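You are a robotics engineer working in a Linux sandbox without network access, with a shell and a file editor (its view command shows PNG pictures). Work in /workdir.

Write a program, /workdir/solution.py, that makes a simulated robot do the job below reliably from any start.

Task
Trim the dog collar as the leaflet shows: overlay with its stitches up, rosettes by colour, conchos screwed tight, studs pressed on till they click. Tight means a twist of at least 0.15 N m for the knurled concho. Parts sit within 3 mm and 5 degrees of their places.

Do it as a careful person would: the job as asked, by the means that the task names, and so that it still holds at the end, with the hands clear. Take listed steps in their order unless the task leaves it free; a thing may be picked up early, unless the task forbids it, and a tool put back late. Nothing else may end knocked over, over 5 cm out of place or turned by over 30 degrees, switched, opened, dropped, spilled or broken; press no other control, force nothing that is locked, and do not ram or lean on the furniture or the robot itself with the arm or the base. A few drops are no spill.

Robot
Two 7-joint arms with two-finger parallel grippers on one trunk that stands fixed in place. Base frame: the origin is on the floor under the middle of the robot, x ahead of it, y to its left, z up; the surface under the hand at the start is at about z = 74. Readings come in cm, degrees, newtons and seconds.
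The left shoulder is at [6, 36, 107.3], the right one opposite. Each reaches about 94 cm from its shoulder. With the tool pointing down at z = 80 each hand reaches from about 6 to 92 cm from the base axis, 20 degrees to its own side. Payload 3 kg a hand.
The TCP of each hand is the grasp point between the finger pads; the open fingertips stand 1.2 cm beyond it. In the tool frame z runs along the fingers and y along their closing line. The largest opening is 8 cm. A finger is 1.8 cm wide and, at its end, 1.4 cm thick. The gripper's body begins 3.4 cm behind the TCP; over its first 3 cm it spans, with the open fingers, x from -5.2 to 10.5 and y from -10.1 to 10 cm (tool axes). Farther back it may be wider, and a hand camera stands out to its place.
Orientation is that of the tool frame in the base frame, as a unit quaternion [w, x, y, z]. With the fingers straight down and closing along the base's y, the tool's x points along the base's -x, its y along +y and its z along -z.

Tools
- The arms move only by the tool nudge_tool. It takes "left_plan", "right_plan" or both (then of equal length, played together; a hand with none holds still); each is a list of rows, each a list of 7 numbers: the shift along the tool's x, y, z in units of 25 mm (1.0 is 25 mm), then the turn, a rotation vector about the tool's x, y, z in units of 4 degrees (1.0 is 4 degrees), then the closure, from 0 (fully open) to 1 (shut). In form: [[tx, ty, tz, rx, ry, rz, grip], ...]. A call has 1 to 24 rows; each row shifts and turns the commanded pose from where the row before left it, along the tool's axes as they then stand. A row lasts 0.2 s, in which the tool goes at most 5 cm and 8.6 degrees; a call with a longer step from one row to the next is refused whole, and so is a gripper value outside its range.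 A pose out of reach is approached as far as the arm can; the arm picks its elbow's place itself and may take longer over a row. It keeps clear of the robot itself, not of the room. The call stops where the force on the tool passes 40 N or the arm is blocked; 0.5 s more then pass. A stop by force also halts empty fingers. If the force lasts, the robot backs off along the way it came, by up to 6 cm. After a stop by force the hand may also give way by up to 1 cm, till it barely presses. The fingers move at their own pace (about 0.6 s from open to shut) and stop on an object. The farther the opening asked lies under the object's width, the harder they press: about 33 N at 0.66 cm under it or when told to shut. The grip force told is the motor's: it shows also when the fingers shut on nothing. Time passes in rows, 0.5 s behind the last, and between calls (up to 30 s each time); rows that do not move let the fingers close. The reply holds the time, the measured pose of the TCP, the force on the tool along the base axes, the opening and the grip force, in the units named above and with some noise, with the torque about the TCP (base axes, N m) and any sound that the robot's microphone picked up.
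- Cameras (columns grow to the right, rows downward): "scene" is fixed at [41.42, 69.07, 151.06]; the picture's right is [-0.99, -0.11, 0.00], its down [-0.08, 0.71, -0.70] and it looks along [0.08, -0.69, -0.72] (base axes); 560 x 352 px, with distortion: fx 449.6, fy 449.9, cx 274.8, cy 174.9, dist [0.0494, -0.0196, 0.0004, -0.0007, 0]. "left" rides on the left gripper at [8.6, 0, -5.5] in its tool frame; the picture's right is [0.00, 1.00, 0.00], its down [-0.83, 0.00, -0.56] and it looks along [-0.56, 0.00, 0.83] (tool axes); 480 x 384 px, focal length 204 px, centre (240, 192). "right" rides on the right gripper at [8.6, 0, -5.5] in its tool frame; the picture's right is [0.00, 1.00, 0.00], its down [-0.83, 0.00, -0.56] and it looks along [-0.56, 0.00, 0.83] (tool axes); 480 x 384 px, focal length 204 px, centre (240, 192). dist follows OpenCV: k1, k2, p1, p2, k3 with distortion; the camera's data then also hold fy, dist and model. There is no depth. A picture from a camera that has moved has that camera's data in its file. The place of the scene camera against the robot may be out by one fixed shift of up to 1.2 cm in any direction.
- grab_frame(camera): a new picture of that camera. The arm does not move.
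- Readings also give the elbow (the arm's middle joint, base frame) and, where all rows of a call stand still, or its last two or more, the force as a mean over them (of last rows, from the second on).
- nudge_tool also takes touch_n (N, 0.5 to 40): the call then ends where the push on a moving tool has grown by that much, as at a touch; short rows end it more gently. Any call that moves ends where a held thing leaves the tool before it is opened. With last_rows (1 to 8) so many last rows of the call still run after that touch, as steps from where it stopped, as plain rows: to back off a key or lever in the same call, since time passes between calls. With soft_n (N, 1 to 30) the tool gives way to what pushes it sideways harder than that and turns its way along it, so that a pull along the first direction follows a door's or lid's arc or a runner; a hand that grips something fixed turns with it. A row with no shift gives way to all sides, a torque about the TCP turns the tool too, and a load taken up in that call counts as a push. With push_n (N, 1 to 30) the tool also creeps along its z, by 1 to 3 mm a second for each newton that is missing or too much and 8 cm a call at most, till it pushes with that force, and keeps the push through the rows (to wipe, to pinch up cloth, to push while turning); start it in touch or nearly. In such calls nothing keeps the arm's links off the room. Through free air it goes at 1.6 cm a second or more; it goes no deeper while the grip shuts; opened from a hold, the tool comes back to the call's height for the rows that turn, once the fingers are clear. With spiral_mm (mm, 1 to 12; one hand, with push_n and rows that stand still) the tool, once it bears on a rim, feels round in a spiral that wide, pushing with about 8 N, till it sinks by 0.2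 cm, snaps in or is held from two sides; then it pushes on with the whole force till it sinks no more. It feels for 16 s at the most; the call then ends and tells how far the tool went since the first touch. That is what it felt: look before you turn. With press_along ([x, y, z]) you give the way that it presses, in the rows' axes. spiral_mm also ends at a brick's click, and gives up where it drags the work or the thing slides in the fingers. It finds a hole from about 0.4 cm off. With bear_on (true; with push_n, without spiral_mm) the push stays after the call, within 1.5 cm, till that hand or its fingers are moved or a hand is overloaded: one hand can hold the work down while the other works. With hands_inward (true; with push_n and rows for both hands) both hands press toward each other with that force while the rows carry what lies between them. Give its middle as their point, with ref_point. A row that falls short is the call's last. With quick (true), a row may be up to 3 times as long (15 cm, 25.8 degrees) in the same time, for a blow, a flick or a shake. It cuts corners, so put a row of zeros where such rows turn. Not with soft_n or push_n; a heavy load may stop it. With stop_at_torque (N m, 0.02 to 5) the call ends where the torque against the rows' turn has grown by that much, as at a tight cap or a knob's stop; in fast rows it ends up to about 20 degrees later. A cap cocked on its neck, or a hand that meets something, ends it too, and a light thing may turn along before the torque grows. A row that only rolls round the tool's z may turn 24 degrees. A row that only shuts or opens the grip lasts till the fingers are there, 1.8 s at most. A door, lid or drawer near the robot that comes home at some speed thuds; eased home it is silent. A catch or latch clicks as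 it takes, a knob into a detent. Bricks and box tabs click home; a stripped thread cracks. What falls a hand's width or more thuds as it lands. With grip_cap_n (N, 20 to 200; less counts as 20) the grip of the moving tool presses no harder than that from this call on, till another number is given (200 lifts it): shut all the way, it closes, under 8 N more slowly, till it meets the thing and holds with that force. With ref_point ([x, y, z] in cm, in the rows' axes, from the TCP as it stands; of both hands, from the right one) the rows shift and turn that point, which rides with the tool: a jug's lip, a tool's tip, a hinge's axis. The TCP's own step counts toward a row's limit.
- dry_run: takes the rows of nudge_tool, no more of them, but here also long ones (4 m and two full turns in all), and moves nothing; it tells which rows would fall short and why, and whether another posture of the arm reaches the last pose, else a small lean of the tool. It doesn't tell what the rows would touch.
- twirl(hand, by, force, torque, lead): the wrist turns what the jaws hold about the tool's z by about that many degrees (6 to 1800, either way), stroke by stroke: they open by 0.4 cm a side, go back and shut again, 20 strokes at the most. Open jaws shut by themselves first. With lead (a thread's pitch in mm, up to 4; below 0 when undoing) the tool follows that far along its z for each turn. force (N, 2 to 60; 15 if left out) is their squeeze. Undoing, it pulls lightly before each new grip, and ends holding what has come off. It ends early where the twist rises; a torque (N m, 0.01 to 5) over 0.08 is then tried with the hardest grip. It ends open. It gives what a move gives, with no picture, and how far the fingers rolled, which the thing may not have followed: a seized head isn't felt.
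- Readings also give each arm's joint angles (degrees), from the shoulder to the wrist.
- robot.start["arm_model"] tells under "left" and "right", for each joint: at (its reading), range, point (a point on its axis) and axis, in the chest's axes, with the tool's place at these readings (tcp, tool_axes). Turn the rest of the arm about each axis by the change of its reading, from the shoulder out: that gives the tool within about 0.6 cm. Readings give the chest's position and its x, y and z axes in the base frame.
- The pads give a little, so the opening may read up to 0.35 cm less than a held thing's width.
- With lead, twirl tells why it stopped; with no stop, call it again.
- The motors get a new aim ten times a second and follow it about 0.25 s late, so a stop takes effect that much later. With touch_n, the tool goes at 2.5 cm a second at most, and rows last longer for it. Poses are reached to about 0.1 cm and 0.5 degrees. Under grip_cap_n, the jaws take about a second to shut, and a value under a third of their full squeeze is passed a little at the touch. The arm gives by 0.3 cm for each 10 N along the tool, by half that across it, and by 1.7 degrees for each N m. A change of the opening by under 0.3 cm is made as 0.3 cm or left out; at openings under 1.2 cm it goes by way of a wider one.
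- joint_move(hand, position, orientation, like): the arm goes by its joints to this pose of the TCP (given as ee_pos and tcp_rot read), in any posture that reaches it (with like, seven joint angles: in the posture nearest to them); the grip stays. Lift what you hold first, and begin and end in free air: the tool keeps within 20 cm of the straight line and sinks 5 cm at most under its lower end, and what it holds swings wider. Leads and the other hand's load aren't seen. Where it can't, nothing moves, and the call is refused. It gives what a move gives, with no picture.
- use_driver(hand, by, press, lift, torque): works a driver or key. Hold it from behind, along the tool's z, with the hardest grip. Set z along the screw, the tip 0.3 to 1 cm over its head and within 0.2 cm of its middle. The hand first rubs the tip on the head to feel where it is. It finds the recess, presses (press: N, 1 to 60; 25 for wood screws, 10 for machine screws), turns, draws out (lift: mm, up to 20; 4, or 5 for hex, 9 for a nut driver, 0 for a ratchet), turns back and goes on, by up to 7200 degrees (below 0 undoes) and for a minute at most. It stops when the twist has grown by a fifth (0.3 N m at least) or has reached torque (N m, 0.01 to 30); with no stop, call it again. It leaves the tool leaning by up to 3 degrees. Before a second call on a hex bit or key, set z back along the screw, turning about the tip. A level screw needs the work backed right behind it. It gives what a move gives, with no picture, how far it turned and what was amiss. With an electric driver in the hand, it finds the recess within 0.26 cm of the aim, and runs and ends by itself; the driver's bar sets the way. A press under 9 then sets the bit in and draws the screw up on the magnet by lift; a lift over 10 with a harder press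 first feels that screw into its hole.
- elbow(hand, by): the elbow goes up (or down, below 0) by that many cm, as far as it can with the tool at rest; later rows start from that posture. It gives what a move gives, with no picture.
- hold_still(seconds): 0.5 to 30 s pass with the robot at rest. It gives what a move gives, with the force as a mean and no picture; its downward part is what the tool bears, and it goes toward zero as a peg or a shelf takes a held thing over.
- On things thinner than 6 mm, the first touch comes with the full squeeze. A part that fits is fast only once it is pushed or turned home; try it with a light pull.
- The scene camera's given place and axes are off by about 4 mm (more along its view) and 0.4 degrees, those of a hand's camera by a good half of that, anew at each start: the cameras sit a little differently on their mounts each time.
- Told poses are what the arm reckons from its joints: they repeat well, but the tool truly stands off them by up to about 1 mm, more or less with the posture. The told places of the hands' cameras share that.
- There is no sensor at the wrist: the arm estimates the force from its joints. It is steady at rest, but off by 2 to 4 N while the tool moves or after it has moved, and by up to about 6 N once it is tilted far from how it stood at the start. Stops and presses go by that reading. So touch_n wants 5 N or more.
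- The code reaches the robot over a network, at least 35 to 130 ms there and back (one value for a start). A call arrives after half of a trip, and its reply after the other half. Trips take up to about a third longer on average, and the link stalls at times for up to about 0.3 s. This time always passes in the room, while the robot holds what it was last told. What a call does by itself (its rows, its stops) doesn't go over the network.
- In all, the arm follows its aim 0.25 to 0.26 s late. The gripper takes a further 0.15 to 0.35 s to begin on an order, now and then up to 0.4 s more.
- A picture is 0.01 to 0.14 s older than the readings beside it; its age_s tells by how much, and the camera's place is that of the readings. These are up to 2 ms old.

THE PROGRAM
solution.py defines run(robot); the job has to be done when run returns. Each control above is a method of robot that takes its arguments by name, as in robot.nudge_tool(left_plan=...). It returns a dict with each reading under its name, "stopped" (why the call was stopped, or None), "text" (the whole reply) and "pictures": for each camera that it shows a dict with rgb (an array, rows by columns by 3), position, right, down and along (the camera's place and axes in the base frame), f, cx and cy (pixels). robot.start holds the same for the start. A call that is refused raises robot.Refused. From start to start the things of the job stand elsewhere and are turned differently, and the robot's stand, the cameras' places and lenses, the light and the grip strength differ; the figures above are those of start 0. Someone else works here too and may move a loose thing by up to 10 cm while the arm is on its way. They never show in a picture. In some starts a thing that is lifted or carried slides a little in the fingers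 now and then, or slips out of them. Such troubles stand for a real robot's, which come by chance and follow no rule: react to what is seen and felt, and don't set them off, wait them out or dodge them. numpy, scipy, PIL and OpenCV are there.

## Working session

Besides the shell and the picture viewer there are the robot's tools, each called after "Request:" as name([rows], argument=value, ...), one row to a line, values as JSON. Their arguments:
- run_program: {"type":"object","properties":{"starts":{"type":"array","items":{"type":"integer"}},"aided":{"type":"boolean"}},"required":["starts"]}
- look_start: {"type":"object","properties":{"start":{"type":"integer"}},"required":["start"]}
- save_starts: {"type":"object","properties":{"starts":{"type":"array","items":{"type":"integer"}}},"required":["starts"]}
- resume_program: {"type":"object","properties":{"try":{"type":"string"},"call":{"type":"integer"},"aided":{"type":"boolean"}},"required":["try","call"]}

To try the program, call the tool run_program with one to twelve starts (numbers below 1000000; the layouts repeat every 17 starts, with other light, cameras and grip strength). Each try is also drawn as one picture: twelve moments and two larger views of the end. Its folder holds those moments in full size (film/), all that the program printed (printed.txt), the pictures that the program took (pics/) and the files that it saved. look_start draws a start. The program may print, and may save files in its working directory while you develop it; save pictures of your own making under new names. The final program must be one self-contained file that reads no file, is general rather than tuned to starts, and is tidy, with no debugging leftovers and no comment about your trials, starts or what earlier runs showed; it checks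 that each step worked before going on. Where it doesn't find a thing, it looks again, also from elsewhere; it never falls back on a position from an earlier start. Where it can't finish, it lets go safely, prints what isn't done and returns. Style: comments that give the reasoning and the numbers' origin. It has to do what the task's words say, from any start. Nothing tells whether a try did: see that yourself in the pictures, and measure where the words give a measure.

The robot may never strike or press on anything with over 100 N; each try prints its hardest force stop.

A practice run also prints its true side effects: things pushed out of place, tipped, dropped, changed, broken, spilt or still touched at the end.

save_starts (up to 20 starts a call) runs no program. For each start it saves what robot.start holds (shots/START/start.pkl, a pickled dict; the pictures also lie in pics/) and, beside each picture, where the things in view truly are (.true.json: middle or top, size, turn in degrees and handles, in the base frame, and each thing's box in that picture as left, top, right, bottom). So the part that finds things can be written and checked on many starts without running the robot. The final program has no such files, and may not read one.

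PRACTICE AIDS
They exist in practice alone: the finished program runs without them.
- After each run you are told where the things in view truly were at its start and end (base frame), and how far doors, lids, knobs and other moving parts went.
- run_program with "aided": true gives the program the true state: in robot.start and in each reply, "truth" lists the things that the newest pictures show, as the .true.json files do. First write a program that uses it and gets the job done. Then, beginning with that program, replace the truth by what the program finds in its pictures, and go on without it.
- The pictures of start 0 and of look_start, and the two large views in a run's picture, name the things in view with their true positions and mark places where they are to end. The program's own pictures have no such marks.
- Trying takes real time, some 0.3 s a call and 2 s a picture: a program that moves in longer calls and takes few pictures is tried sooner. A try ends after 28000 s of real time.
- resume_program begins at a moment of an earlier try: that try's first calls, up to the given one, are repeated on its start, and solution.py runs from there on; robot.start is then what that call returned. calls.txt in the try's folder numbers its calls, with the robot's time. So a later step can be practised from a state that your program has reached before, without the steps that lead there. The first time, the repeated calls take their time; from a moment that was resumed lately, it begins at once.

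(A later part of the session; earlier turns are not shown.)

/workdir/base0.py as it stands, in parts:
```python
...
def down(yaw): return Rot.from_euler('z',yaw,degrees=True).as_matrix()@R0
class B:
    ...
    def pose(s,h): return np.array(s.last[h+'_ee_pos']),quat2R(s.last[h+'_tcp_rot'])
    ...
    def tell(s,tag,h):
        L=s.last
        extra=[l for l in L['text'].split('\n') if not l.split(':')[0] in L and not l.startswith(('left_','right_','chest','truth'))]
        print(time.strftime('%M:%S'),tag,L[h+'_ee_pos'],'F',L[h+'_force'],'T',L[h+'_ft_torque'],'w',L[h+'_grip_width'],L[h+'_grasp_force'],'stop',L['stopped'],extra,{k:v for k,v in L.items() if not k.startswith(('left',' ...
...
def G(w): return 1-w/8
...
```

Request:
resume_program(try="008_start13", call=74, aided=true)

```text
start 13: the program ran to its end; ended at 332 s after 22 calls; force stops 0; side effects: none; picture: runs/009_start13/film.png
truly, at the start (base frame, cm): overlay strap middle [69.7, 1.5, 76.3], turned -90.0 degrees; teal leather rosette middle [64.0, 23.5, 76.4], turned -90.0 degrees; red leather rosette middle [64.0, -12.5, 76.4], turned -90.0 degrees; cream leather rosette middle [64.0, -20.5, 76.4], turned -90.0 degrees; red leather rosette middle [64.0, 15.5, 76.4], turned -90.0 degrees; teal leather rosette middle [64.0, 7.5, 76.4], turned -90.0 degrees; knurled concho middle [46.9, 32.2, 76.1], turned -41.0 degrees; knurled concho middle [50.8, 17.3, 76.1], turned -94.0 degrees; knurled concho middle [48.4, 9.9, 76.1], turned 89.0 degrees; knurled concho middle [42.1, 18.1, 76.1], turned 112.0 degrees; knurled concho middle [42.4, 11.0, 76.1], turned -160.0 degrees; brass stud middle [46.2, -9.6, 76.0], turned -24.0 degrees; brass stud middle [52.3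, -13.4, 76.0], turned -46.0 degrees; brass stud middle [50.0, -16.5, 76.0], turned 90.0 degrees; brass stud middle [41.6, -5.9, 76.0], turned -114.0 degrees; brass stud middle [40.6, -13.2, 76.0], turned 167.0 degrees
truly, at the end (base frame, cm): overlay strap middle [56.9, 1.5, 76.0], turned -90.0 degrees; teal leather rosette middle [64.0, 23.5, 76.4], turned -90.0 degrees; red leather rosette middle [64.0, -12.5, 76.4], turned -90.0 degrees; cream leather rosette middle [64.0, -20.5, 76.4], turned -90.0 degrees; red leather rosette middle [64.0, 15.5, 76.4], turned -90.0 degrees; teal leather rosette middle [56.9, 14.3, 76.4], turned -90.0 degrees; knurled concho middle [46.9, 32.2, 76.1], turned -41.0 degrees; knurled concho middle [50.8, 17.3, 76.1], turned -94.0 degrees; knurled concho middle [56.9, 14.3, 77.3], turned 73.0 degrees; knurled concho middle [42.1, 18.1, 76.1], turned 112.0 degrees; knurled concho middle [42.4, 11.0, 76.1], turned -160.0 degrees; brass stud middle [46.2, -9.6, 76.0], turned -24.0 degrees; brass stud middle [52.3, -13.4, 76.0], turned -46.0 degrees; brass stud middle [50.0, -16.5, 76.0], turned 90.0 degrees; brass stud middle [41.6, -5.9, 76.0], turned -114.0 degrees; brass stud middle [40.6, -13.2, 76.0], turned 167.0 degrees
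```

```bash
cd /workdir; d=$(ls -d runs/* | tail -1); sed "s/'stops so far': '1, the hardest at 40 N'//" $d/log.txt
```

```text
56:36 twirl 0.10 [56.95, 14.4, 78.19] F [0.2, 0.2, 1.2] T [0.01, -0.03, 0.03] w 3.67 0.1 stop the twist at the wrist rose to the torque asked for [] {'t': 180.8, , 'fingers rolled': 2.0, 'strokes': 2}
[([56.9, 14.3, 77.3], 96.0)]
56:56 twirl 0.15 [56.97, 14.41, 78.2] F [-0.9, 1.0, 2.1] T [-0.01, -0.08, -0.18] w 3.47 0.1 stop the twist at the wrist rose to the torque asked for [] {'t': 192.8, , 'fingers rolled': 2.0, 'strokes': 2}
[([56.9, 14.3, 77.3], 90.0)]
57:17 twirl 0.20 [57.01, 14.39, 78.21] F [-1.8, -0.3, -0.5] T [0.03, -0.25, 0.02] w 3.47 0.1 stop the twist at the wrist rose to the torque asked for [] {'t': 205.2, , 'fingers rolled': 1.0, 'strokes': 2}
[([57.0, 14.3, 77.3], 80.0)]
57:37 twirl 0.20 [57.01, 14.39, 78.21] F [0.5, 0.0, 1.5] T [0.02, 0.0, 0.08] w 3.47 0.0 stop the twist at the wrist rose to the torque asked for [] {'t': 217.5, , 'fingers rolled': 2.0, 'strokes': 2}
[([57.0, 14.3, 77.3], 77.0)]
58:07 twirl 0.25 [56.88, 14.38, 78.25] F [1.2, -0.6, 0.6] T [0.14, 0.01, -0.05] w 3.47 0.1 stop None [] {'t': 234.6, , 'fingers rolled': 120.0, 'strokes': 3}
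[([56.9, 14.3, 77.3], 76.0)]
58:35 twirl 0.30 [56.73, 14.44, 78.26] F [-0.2, 0.3, 1.2] T [0.18, 0.01, 0.17] w 3.58 0.2 stop None [] {'t': 251.2, , 'fingers rolled': 120.0, 'strokes': 2}
[([56.9, 14.3, 77.3], 76.0)]
59:02 twirl 0.35 [56.74, 14.46, 78.24] F [-0.6, 0.5, 0.5] T [0.1, -0.21, 0.14] w 3.56 0.1 stop None [] {'t': 267.5, , 'fingers rolled': 120.0, 'strokes': 2}
[([56.9, 14.3, 77.3], 75.0)]
59:31 twirl 0.40 [56.7, 14.51, 78.32] F [-0.4, -0.1, 0.4] T [0.06, -0.2, 0.02] w 3.58 0.1 stop None [] {'t': 283.8, , 'fingers rolled': 120.0, 'strokes': 2}
[([56.9, 14.3, 77.3], 75.0)]
59:59 twirl 0.50 [56.6, 14.53, 78.29] F [0.8, 1.1, 0.6] T [0.11, 0.04, 0.12] w 3.58 0.0 stop None [] {'t': 299.8, , 'fingers rolled': 120.0, 'strokes': 2}
[([56.9, 14.3, 77.3], 74.0)]
00:28 twirl 0.60 [56.59, 14.56, 78.39] F [-0.3, -0.3, -0.7] T [0.1, -0.06, 0.05] w 3.58 0.0 stop None [] {'t': 315.8, , 'fingers rolled': 120.0, 'strokes': 2}
[([56.9, 14.3, 77.3], 74.0)]
01:00 twirl 0.80 [56.57, 14.5, 78.53] F [-0.2, 0.7, 2.0] T [0.01, -0.19, 0.08] w 3.58 0.1 stop None [] {'t': 331.8, , 'fingers rolled': 120.0, 'strokes': 2}
[([56.9, 14.3, 77.3], 73.0)]
```

```bash
cd /workdir
cat base0.py > solution.py; cat >> solution.py <<'E'
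def run(robot):
    import sys; sys.stdout=open("log.txt","w",buffering=1)
    b=B(robot); T=robot.start['truth']
    o=[t for t in T if t['name']=='overlay strap'][0]['centre']
    cx,cy=o[0]-12.7,o[1]
    data=[]; seen={}
    def pic(h,tag):
        p=b.pic(h); data.append(dict(tag=tag,hand=h,pic=p,pos=b.last[h+'_ee_pos'],quat=b.last[h+'_tcp_rot'],joints=b.last[h+'_joint angles']))
        for t in b.lp['truth']: seen[(t['name'],tuple(t['centre']))]=t
    def go(h,p,yaw,**k): b.go(h,p,down(yaw),show=False,step=4.8,rs=8.4,**k)
    go('right',[35,-42,100],0); go('left',[48,0,102],0); pic('left','over')
    for h,s in (('left',1),('right',-1)):
        go(h,[cx-12,cy+15*s,93],0); pic(h,'survey')
        go(h,[cx,cy+3*s,84],40*s)
        for yaw in (40,0,-45,-90,-135,-180): go(h,[cx,cy+3*s,84],yaw*s); pic(h,'cal')
        go(h,[cx+4,cy+3*s,84],-90*s); pic(h,'cal')
        go(h,[cx-4,cy+3*s,84],-90*s); pic(h,'cal')
        go(h,[cx,cy+8*s,80.5],-90*s); pic(h,'cal')
        go(h,[cx,cy-1*s,80.5],-90*s,grip=1); pic(h,'cal')
        go(h,[cx+7,cy-3,79],-90*s)
        b.go(h,[cx+7,cy-3,76],step=0.2,touch_n=6,show=False); b.tell('touch',h)
        for i in range(2): b.go(h,b.pose(h)[0]-[0,0,0.15],show=False); b.tell('press',h)
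        data.append(dict(tag='touch',hand=h,pos=b.last[h+'_ee_pos']))
        go(h,[cx+7,cy-3,81],-90*s); go(h,[cx+11,cy+2*s,83],-90*s,grip=G(4.5)); pic(h,'overlay')
        go(h,[cx+7,cy+6*s,81],-90*s); pic(h,'rosette')
        name='concho' if s==1 else 'stud'
        L=sorted([t for t in seen.values() if name in t['name']],key=lambda t:t['centre'][0])
        for t in L[:2]+L[-1:]:
            c=np.array(t['centre']); yaw=-90*s if c[2]>75.9 else 0
            R=down(yaw); ex,ey=R[:,0],R[:,1]; hov=np.array([c[0],c[1],80.0])
            go(h,hov-8.6*ex+[0,0,1],yaw); pic(h,('part',t['name'],t['centre'],t['tilt']))
            go(h,hov-5*ex+5.5*ey*s,yaw); pic(h,('part',t['name'],t['centre'],t['tilt']))
            go(h,hov,yaw); pic(h,('part',t['name'],t['centre'],t['tilt']))
        go(h,b.pose(h)[0]+[0,0,8],yaw); go(h,[35,42*s,100],0,grip=0)
    pickle.dump(dict(data=data,cx=cx,cy=cy,truth=list(seen.values())),open('data.pkl','wb'))
E
```

```text
(no output)
```

Request:
run_program(starts=[0,2,5,8,12,15,18,31], aided=true)

```text
start 0: the program ran to its end; ended at 101 s after 107 calls; force stops 0; side effects: none; picture: runs/010_start0/film.png
truly, at the start (base frame, cm): overlay strap middle [69.7, 1.5, 76.3], turned -90.0 degrees; teal leather rosette middle [64.0, 23.5, 76.4], turned -90.0 degrees; red leather rosette middle [64.0, -12.5, 76.4], turned -90.0 degrees; cream leather rosette middle [64.0, -20.5, 76.4], turned -90.0 degrees; red leather rosette middle [64.0, 15.5, 76.4], turned -90.0 degrees; teal leather rosette middle [64.0, 7.5, 76.4], turned -90.0 degrees; knurled concho middle [46.6, 29.5, 76.1], turned 13.0 degrees; knurled concho middle [48.8, 21.5, 76.1], turned -82.0 degrees; knurled concho middle [47.8, 12.7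, 76.1], turned 148.0 degrees; knurled concho middle [36.1, 18.4, 74.7], turned 6.0 degrees; knurled concho middle [37.4, 7.2, 75.2], turned -47.0 degrees; brass stud middle [46.7, -3.8, 76.0], turned -57.0 degrees; brass stud middle [50.0, -11.5, 76.0], turned 90.0 degrees; brass stud middle [50.0, -16.5, 76.0], turned 90.0 degrees; brass stud middle [39.3, -5.4, 76.0], turned 14.0 degrees; brass stud middle [43.9, -13.1, 76.0], turned 75.0 degrees
truly, at the end (base frame, cm): overlay strap middle [69.7, 1.5, 76.3], turned -90.0 degrees; teal leather rosette middle [64.0, 23.5, 76.4], turned -90.0 degrees; red leather rosette middle [64.0, -12.5, 76.4], turned -90.0 degrees; cream leather rosette middle [64.0, -20.5, 76.4], turned -90.0 degrees; red leather rosette middle [64.0, 15.5, 76.4], turned -90.0 degrees; teal leather rosette middle [64.0, 7.5, 76.4], turned -90.0 degrees; knurled concho middle [46.6, 29.5, 76.1], turned 14.0 degrees; knurled concho middle [48.8, 21.5, 76.1], turned -82.0 degrees; knurled concho middle [47.8, 12.7, 76.1], turned 148.0 degrees; knurled concho middle [36.1, 18.4, 74.7], turned 6.0 degrees; knurled concho middle [37.4, 7.2, 75.2], turned -47.0 degrees; brass stud middle [46.7, -3.8, 76.0], turned -57.0 degrees; brass stud middle [50.0, -11.5, 76.0], turned 90.0 degrees; brass stud middle [50.0, -16.5, 76.0], turned 90.0 degrees; brass stud middle [39.3, -5.4, 76.0], turned 14.0 degrees; brass stud middle [43.9, -13.1, 76.0], turned 75.0 degrees

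start 2: the program ran to its end; ended at 100 s after 107 calls; force stops 0; side effects: none; picture: runs/010_start2/film.png
truly, at the start (base frame, cm): overlay strap middle [74.7, -8.5, 76.3], turned -90.0 degrees; teal leather rosette middle [69.0, 13.5, 76.4], turned -90.0 degrees; red leather rosette middle [69.0, -22.5, 76.4], turned -90.0 degrees; cream leather rosette middle [69.0, -30.5, 76.4], turned -90.0 degrees; red leather rosette middle [69.0, 5.5, 76.4], turned -90.0 degrees; teal leather rosette middle [69.0, -2.5, 76.4], turned -90.0 degrees; knurled concho middle [53.9, 17.1, 76.1], turned -40.0 degrees; knurled concho middle [55.1, 11.0, 76.1], turned -128.0 degrees; knurled concho middle [55.1, -2.5, 76.1], turned -40.0 degrees; knurled concho middle [43.7, 10.9, 76.1], turned -104.0 degrees; knurled concho middle [48.8, -4.1, 76.1], turned 65.0 degrees; brass stud middle [57.4, -17.8, 76.0], turned 8.0 degrees; brass stud middle [51.6, -21.5, 76.0], turned 67.0 degrees; brass stud middle [56.7, -27.1, 76.0], turned -159.0 degrees; brass stud middle [44.2, -19.7, 76.0], turned 92.0 degrees; brass stud middle [40.7, -24.6, 74.6], turned -65.0 degrees
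truly, at the end (base frame, cm): overlay strap middle [74.7, -8.5, 76.3], turned -90.0 degrees; teal leather rosette middle [69.0, 13.5, 76.4], turned -90.0 degrees; red leather rosette middle [69.0, -22.5, 76.4], turned -90.0 degrees; cream leather rosette middle [69.0, -30.5, 76.4], turned -90.0 degrees; red leather rosette middle [69.0, 5.5, 76.4], turned -90.0 degrees; teal leather rosette middle [69.0, -2.5, 76.4], turned -90.0 degrees; knurled concho middle [53.9, 17.1, 76.1], turned -40.0 degrees; knurled concho middle [55.1, 11.0, 76.1], turned -128.0 degrees; knurled concho middle [51.6, 4.3, 76.1], turned -40.0 degrees; knurled concho middle [43.7, 10.9, 76.1], turned -104.0 degrees; knurled concho middle [48.8, -4.1, 76.1], turned 65.0 degrees; brass stud middle [57.4, -17.8, 76.0], turned 8.0 degrees; brass stud middle [51.6, -21.5, 76.0], turned 67.0 degrees; brass stud middle [56.7, -27.1, 76.0], turned -159.0 degrees; brass stud middle [44.2, -19.7, 76.0], turned 92.0 degrees; brass stud middle [40.7, -24.6, 74.6], turned -65.0 degrees

start 5: the program ran to its end; ended at 97 s after 107 calls; force stops 0; side effects: none; picture: runs/010_start5/film.png
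truly, at the start (base frame, cm): overlay strap middle [64.7, 1.5, 76.3], turned -90.0 degrees; teal leather rosette middle [59.0, 23.5, 76.4], turned -90.0 degrees; red leather rosette middle [59.0, -12.5, 76.4], turned -90.0 degrees; cream leather rosette middle [59.0, -20.5, 76.4], turned -90.0 degrees; red leather rosette middle [59.0, 15.5, 76.4], turned -90.0 degrees; teal leather rosette middle [59.0, 7.5, 76.4], turned -90.0 degrees; knurled concho middle [45.7, 31.0, 76.1], turned -113.0 degrees; knurled concho middle [41.5, 16.6, 76.1], turned 86.0 degrees; knurled concho middle [46.3, 11.5, 76.1], turned 54.0 degrees; knurled concho middle [32.5, 17.9, 75.2], turned 81.0 degrees; knurled concho middle [34.9, 12.1, 76.1], turned 78.0 degrees; brass stud middle [45.0, -6.5, 76.0], turned 90.0 degrees; brass stud middle [43.4, -11.3, 76.0], turned 9.0 degrees; brass stud middle [45.0, -16.5, 76.0], turned 90.0 degrees; dog collar middle [52.0, 0.9, 76.3], turned -90.0 degrees; collar board middle [50.5, 1.5, 75.3], turned -90.0 degrees
truly, at the end (base frame, cm): overlay strap middle [64.7, 1.5, 76.3], turned -90.0 degrees; teal leather rosette middle [59.0, 23.5, 76.4], turned -90.0 degrees; red leather rosette middle [59.0, -12.5, 76.4], turned -90.0 degrees; cream leather rosette middle [59.0, -20.5, 76.4], turned -90.0 degrees; red leather rosette middle [59.0, 15.5, 76.4], turned -90.0 degrees; teal leather rosette middle [59.0, 7.5, 76.4], turned -90.0 degrees; knurled concho middle [45.7, 31.0, 76.1], turned -113.0 degrees; knurled concho middle [41.5, 16.6, 76.1], turned 86.0 degrees; knurled concho middle [46.3, 11.5, 76.1], turned 54.0 degrees; knurled concho middle [32.5, 17.9, 75.2], turned 81.0 degrees; knurled concho middle [34.9, 12.1,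 76.1], turned 78.0 degrees; brass stud middle [45.0, -6.5, 76.0], turned 90.0 degrees; brass stud middle [43.4, -11.3, 76.0], turned 9.0 degrees; brass stud middle [45.0, -16.5, 76.0], turned 90.0 degrees; brass stud middle [32.8, -14.6, 74.6], turned -30.0 degrees; brass stud middle [39.5, -16.5, 76.0], turned 90.0 degrees

start 8: the program ran to its end; ended at 97 s after 107 calls; force stops 0; side effects: none; picture: runs/010_start8/film.png
truly, at the start (base frame, cm): overlay strap middle [69.7, -3.5, 76.3], turned -90.0 degrees; teal leather rosette middle [64.0, 18.5, 76.4], turned -90.0 degrees; red leather rosette middle [64.0, -17.5, 76.4], turned -90.0 degrees; cream leather rosette middle [64.0, -25.5, 76.4], turned -90.0 degrees; red leather rosette middle [64.0, 10.5, 76.4], turned -90.0 degrees; teal leather rosette middle [64.0, 2.5, 76.4], turned -90.0 degrees; knurled concho middle [46.8, 18.0, 76.1], turned -108.0 degrees; knurled concho middle [50.0, 12.5, 76.1], turned 90.0 degrees; knurled concho middle [46.7, -1.2, 76.1], turned 170.0 degrees; knurled concho middle [43.9, 9.1, 76.1], turned -67.0 degrees; knurled concho middle [40.7, -2.0, 76.1], turned 58.0 degrees; brass stud middle [50.0, -11.5, 76.0], turned 90.0 degrees; brass stud middle [47.2, -18.1, 76.0], turned 11.0 degrees; brass stud middle [50.1, -20.0, 76.0], turned 87.0 degrees; brass stud middle [44.5, -11.5, 76.0], turned 90.0 degrees; brass stud middle [44.5, -16.5, 76.0], turned 90.0 degrees
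truly, at the end (base frame, cm): overlay strap middle [69.7, -3.5, 76.3], turned -90.0 degrees; teal leather rosette middle [64.0, 18.5, 76.4], turned -90.0 degrees; red leather rosette middle [64.0, -17.5, 76.4], turned -90.0 degrees; cream leather rosette middle [64.0, -25.5, 76.4], turned -90.0 degrees; red leather rosette middle [64.0, 10.5, 76.4], turned -90.0 degrees; teal leather rosette middle [64.0, 2.5, 76.4], turned -90.0 degrees; knurled concho middle [46.8, 18.0, 76.1], turned -108.0 degrees; knurled concho middle [50.0, 12.5, 76.1], turned 90.0 degrees; knurled concho middle [46.7, -1.2, 76.1], turned 170.0 degrees; knurled concho middle [43.9, 9.1, 76.1], turned -67.0 degrees; knurled concho middle [40.7, -2.0, 76.1], turned 58.0 degrees; brass stud middle [50.0, -11.5, 76.0], turned 90.0 degrees; brass stud middle [47.2, -18.1, 76.0], turned 10.0 degrees; brass stud middle [50.1, -20.0, 76.0], turned 87.0 degrees; brass stud middle [44.5, -11.5, 76.0], turned 90.0 degrees; brass stud middle [44.5, -16.5, 76.0], turned 90.0 degrees

start 12: the program ran to its end; ended at 96 s after 107 calls; force stops 0; side effects: none; picture: runs/010_start12/film.png
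truly, at the start (base frame, cm): overlay strap middle [64.7, 6.5, 76.3], turned -90.0 degrees; teal leather rosette middle [59.0, 28.5, 76.4], turned -90.0 degrees; red leather rosette middle [59.0, -7.5, 76.4], turned -90.0 degrees; cream leather rosette middle [59.0, -15.5, 76.4], turned -90.0 degrees; red leather rosette middle [59.0, 20.5, 76.4], turned -90.0 degrees; teal leather rosette middle [59.0, 12.5, 76.4], turned -90.0 degrees; knurled concho middle [45.0, 28.5, 76.1], turned 90.0 degrees; knurled concho middle [46.0, 19.1, 76.1], turned -156.0 degrees; knurled concho middle [44.9, 13.8, 76.1], turned 128.0 degrees; knurled concho middle [37.0, 21.0, 76.1], turned 18.0 degrees; brass stud middle [45.0, -1.5, 76.0], turned 90.0 degrees; brass stud middle [46.4, -8.1, 76.0], turned 62.0 degrees; brass stud middle [45.0, -11.5, 76.0], turned 90.0 degrees; brass stud middle [35.2, -4.8, 76.0], turned -62.0 degrees; brass stud middle [39.4, -10.0, 76.0], turned 1.0 degrees; brass stud middle [42.3, -12.5, 76.0], turned 74.0 degrees
truly, at the end (base frame, cm): overlay strap middle [64.7, 6.5, 76.3], turned -90.0 degrees; teal leather rosette middle [59.0, 28.5, 76.4], turned -90.0 degrees; red leather rosette middle [59.0, -7.5, 76.4], turned -90.0 degrees; cream leather rosette middle [59.0, -15.5, 76.4], turned -90.0 degrees; red leather rosette middle [59.0, 20.5, 76.4], turned -90.0 degrees; teal leather rosette middle [59.0, 12.5, 76.4], turned -90.0 degrees; knurled concho middle [45.0, 28.5, 76.1], turned 90.0 degrees; knurled concho middle [46.0, 19.1, 76.1], turned -156.0 degrees; knurled concho middle [44.9, 13.8, 76.1], turned 128.0 degrees; knurled concho middle [37.0, 21.0, 76.1], turned 18.0 degrees; knurled concho middle [30.1, 13.9, 74.7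], turned 157.0 degrees; brass stud middle [45.0, -1.5, 76.0], turned 90.0 degrees; brass stud middle [46.4, -8.1, 76.0], turned 62.0 degrees; brass stud middle [45.0, -11.5, 76.0], turned 90.0 degrees; brass stud middle [35.2, -4.8, 76.0], turned -62.0 degrees; brass stud middle [39.4, -10.0, 76.0], turned 1.0 degrees

start 15: the program ran to its end; ended at 97 s after 107 calls; force stops 0; side effects: none; picture: runs/010_start15/film.png
truly, at the start (base frame, cm): overlay strap middle [79.7, -3.5, 76.3], turned -90.0 degrees; teal leather rosette middle [74.0, 18.5, 76.4], turned -90.0 degrees; red leather rosette middle [74.0, -17.5, 76.4], turned -90.0 degrees; cream leather rosette middle [74.0, -25.5, 76.4], turned -90.0 degrees; red leather rosette middle [74.0, 10.5, 76.4], turned -90.0 degrees; teal leather rosette middle [74.0, 2.5, 76.4], turned -90.0 degrees; knurled concho middle [61.5, 19.4, 76.1], turned 125.0 degrees; knurled concho middle [62.1, 12.3, 76.1], turned -180.0 degrees; knurled concho middle [60.1, 4.0, 76.1], turned -105.0 degrees; knurled concho middle [51.5, 12.7, 76.1], turned 163.0 degrees; knurled concho middle [58.3, -1.9, 76.1], turned 31.0 degrees; brass stud middle [60.9, -9.7, 76.0], turned -81.0 degrees; brass stud middle [60.0, -16.5, 76.0], turned 90.0 degrees; brass stud middle [60.0, -21.5, 76.0], turned 90.0 degrees; brass stud middle [51.9, -7.1, 76.0], turned 168.0 degrees; brass stud middle [57.1, -15.0, 76.0], turned -124.0 degrees
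truly, at the end (base frame, cm): overlay strap middle [79.7, -3.5, 76.3], turned -90.0 degrees; teal leather rosette middle [74.0, 18.5, 76.4], turned -90.0 degrees; red leather rosette middle [74.0, -17.5, 76.4], turned -90.0 degrees; cream leather rosette middle [74.0, -25.5, 76.4], turned -90.0 degrees; red leather rosette middle [74.0, 10.5, 76.4], turned -90.0 degrees; teal leather rosette middle [74.0, 2.5, 76.4], turned -90.0 degrees; knurled concho middle [61.5, 19.4, 76.1], turned 125.0 degrees; knurled concho middle [62.1, 12.3, 76.1], turned -180.0 degrees; knurled concho middle [60.1, 4.0, 76.1], turned -105.0 degrees; knurled concho middle [51.5, 12.7, 76.1], turned 163.0 degrees; knurled concho middle [58.3, -1.9, 76.1], turned 31.0 degrees; brass stud middle [60.9, -9.7, 76.0], turned -81.0 degrees; brass stud middle [60.0, -16.5, 76.0], turned 90.0 degrees; brass stud middle [60.0, -21.5, 76.0], turned 90.0 degrees; brass stud middle [51.9, -7.1, 76.0], turned 168.0 degrees; brass stud middle [57.1, -15.0, 76.0], turned -124.0 degrees

start 18: the program ran to its end; ended at 100 s after 107 calls; force stops 0; side effects: none; picture: runs/010_start18/film.png
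truly, at the start (base frame, cm): overlay strap middle [69.7, 1.5, 76.3], turned -90.0 degrees; teal leather rosette middle [64.0, 23.5, 76.4], turned -90.0 degrees; red leather rosette middle [64.0, -12.5, 76.4], turned -90.0 degrees; cream leather rosette middle [64.0, -20.5, 76.4], turned -90.0 degrees; red leather rosette middle [64.0, 15.5, 76.4], turned -90.0 degrees; teal leather rosette middle [64.0, 7.5, 76.4], turned -90.0 degrees; knurled concho middle [46.0, 22.2, 76.1], turned -18.0 degrees; knurled concho middle [48.8, 15.8, 76.1], turned 43.0 degrees; knurled concho middle [49.1, 6.9, 76.1], turned -148.0 degrees; knurled concho middle [40.4, 19.4, 76.1], turned -84.0 degrees; knurled concho middle [37.4, 13.4, 75.3], turned 52.0 degrees; brass stud middle [51.7, -3.7, 76.0], turned -87.0 degrees; brass stud middle [47.5, -12.1, 76.0], turned -59.0 degrees; brass stud middle [52.1, -16.7, 76.0], turned 98.0 degrees; brass stud middle [41.4, -4.5, 76.0], turned 90.0 degrees; brass stud middle [44.5, -11.5, 76.0], turned 90.0 degrees
truly, at the end (base frame, cm): overlay strap middle [69.7, 1.5, 76.3], turned -90.0 degrees; teal leather rosette middle [64.0, 23.5, 76.4], turned -90.0 degrees; red leather rosette middle [64.0, -12.5, 76.4], turned -90.0 degrees; cream leather rosette middle [64.0, -20.5, 76.4], turned -90.0 degrees; red leather rosette middle [64.0, 15.5, 76.4], turned -90.0 degrees; teal leather rosette middle [64.0, 7.5, 76.4], turned -90.0 degrees; knurled concho middle [46.0, 22.2, 76.1], turned -18.0 degrees; knurled concho middle [48.8, 15.8, 76.1], turned 44.0 degrees; knurled concho middle [49.1, 6.9, 76.1], turned -148.0 degrees; knurled concho middle [40.4, 19.4, 76.1], turned -84.0 degrees; knurled concho middle [37.4, 13.4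, 75.3], turned 51.0 degrees; brass stud middle [51.7, -3.7, 76.0], turned -87.0 degrees; brass stud middle [47.5, -12.1, 76.0], turned -59.0 degrees; brass stud middle [52.1, -16.7, 76.0], turned 98.0 degrees; brass stud middle [41.4, -4.5, 76.0], turned 90.0 degrees; brass stud middle [44.5, -11.5, 76.0], turned 90.0 degrees

start 31: the program ran to its end; ended at 97 s after 107 calls; force stops 0; side effects: none; picture: runs/010_start31/film.png
truly, at the start (base frame, cm): overlay strap middle [69.7, 1.5, 76.3], turned -90.0 degrees; teal leather rosette middle [64.0, 23.5, 76.4], turned -90.0 degrees; red leather rosette middle [64.0, -12.5, 76.4], turned -90.0 degrees; cream leather rosette middle [64.0, -20.5, 76.4], turned -90.0 degrees; red leather rosette middle [64.0, 15.5, 76.4], turned -90.0 degrees; teal leather rosette middle [64.0, 7.5, 76.4], turned -90.0 degrees; knurled concho middle [50.0, 23.5, 76.1], turned 90.0 degrees; knurled concho middle [50.0, 17.5, 76.1], turned 90.0 degrees; knurled concho middle [48.9, 6.1, 76.1], turned 43.0 degrees; knurled concho middle [44.2, 20.8, 76.1], turned 56.0 degrees; knurled concho middle [42.8, 8.9, 76.1], turned 180.0 degrees; brass stud middle [46.2, -1.4, 76.0], turned 153.0 degrees; brass stud middle [49.2, -4.9, 76.0], turned -165.0 degrees; brass stud middle [50.0, -16.5, 76.0], turned 90.0 degrees; brass stud middle [38.6, -1.5, 76.0], turned 135.0 degrees; brass stud middle [37.6, -12.3, 74.6], turned -178.0 degrees
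truly, at the end (base frame, cm): overlay strap middle [69.7, 1.5, 76.3], turned -90.0 degrees; teal leather rosette middle [64.0, 23.5, 76.4], turned -90.0 degrees; red leather rosette middle [64.0, -12.5, 76.4], turned -90.0 degrees; cream leather rosette middle [64.0, -20.5, 76.4], turned -90.0 degrees; red leather rosette middle [64.0, 15.5, 76.4], turned -90.0 degrees; teal leather rosette middle [64.0, 7.5, 76.4], turned -90.0 degrees; knurled concho middle [50.0, 23.5, 76.1], turned 90.0 degrees; knurled concho middle [50.0, 17.5, 76.1], turned 90.0 degrees; knurled concho middle [48.9, 6.1, 76.1], turned 43.0 degrees; knurled concho middle [44.2, 20.8, 76.1], turned 56.0 degrees; knurled concho middle [42.8, 8.9, 76.1], turned 180.0 degrees; brass stud middle [46.2, -1.4, 76.0], turned 153.0 degrees; brass stud middle [49.2, -4.9, 76.0], turned -165.0 degrees; brass stud middle [50.0, -16.5, 76.0], turned 90.0 degrees; brass stud middle [38.6, -1.5, 76.0], turned 135.0 degrees; brass stud middle [37.6, -12.3, 74.6], turned -178.0 degrees
```

```bash
cd /workdir; for d in runs/010_*; do echo $d; cut -c7-75 $d/log.txt | awk '{print $1,$4,$8,$14,$15,$16}' | tr '\n' ';'; echo; done
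```

```text
runs/010_start0
touch 76.62] -0.4]   ;press 76.62] 2.0]   ;press 76.61] 6.2]   ;touch 76.65] 2.2]   ;press 76.65] 6.7]   ;press 76.65] 8.2]   ;
runs/010_start12
touch 76.64] 1.8]   ;press 76.63] 4.0]   ;press 76.63] 8.3]   ;touch 76.51] 1.1]   ;press 76.51] 3.9]   ;press 76.51] 7.7]   ;
runs/010_start15
touch 76.66] -0.1]   ;press 76.66] 0.6]   ;press 76.66] 4.8]   ;touch 76.63] 0.5]   ;press 76.62] 5.0]   ;press 76.62] 6.4]   ;
runs/010_start18
touch 76.66] 2.0]   ;press 76.66] 4.7]   ;press 76.66] 8.6]   ;touch 76.66] -0.1]   ;press 76.66] 2.7]   ;press 76.65] 6.6]   ;
runs/010_start2
touch 76.65] -1.2]   ;press 76.65] 0.8]   ;press 76.65] 4.5]   ;touch 76.63] 1.9]   ;press 76.62] 6.0]   ;press 76.62] 8.0]   ;
runs/010_start31
touch 76.65] 2.4] 0  ;press 76.64] 4.7]   ;press 76.64] 8.4]   ;touch 76.6] 1.3]   ;press 76.6] 3.9]   ;press 76.6] 7.8]   ;
runs/010_start5
touch 76.64] 1.0]   ;press 76.64] 2.8]   ;press 76.63] 7.9]   ;touch 76.61] 1.7]   ;press 76.61] 4.5]   ;press 76.61] 8.4]   ;
runs/010_start8
touch 76.7] 2.1]   ;press 76.69] 4.1]   ;press 76.69] 7.4]   ;touch 76.62] 1.9]   ;press 76.61] 6.7]   ;press 76.61] 7.9]   ;
```

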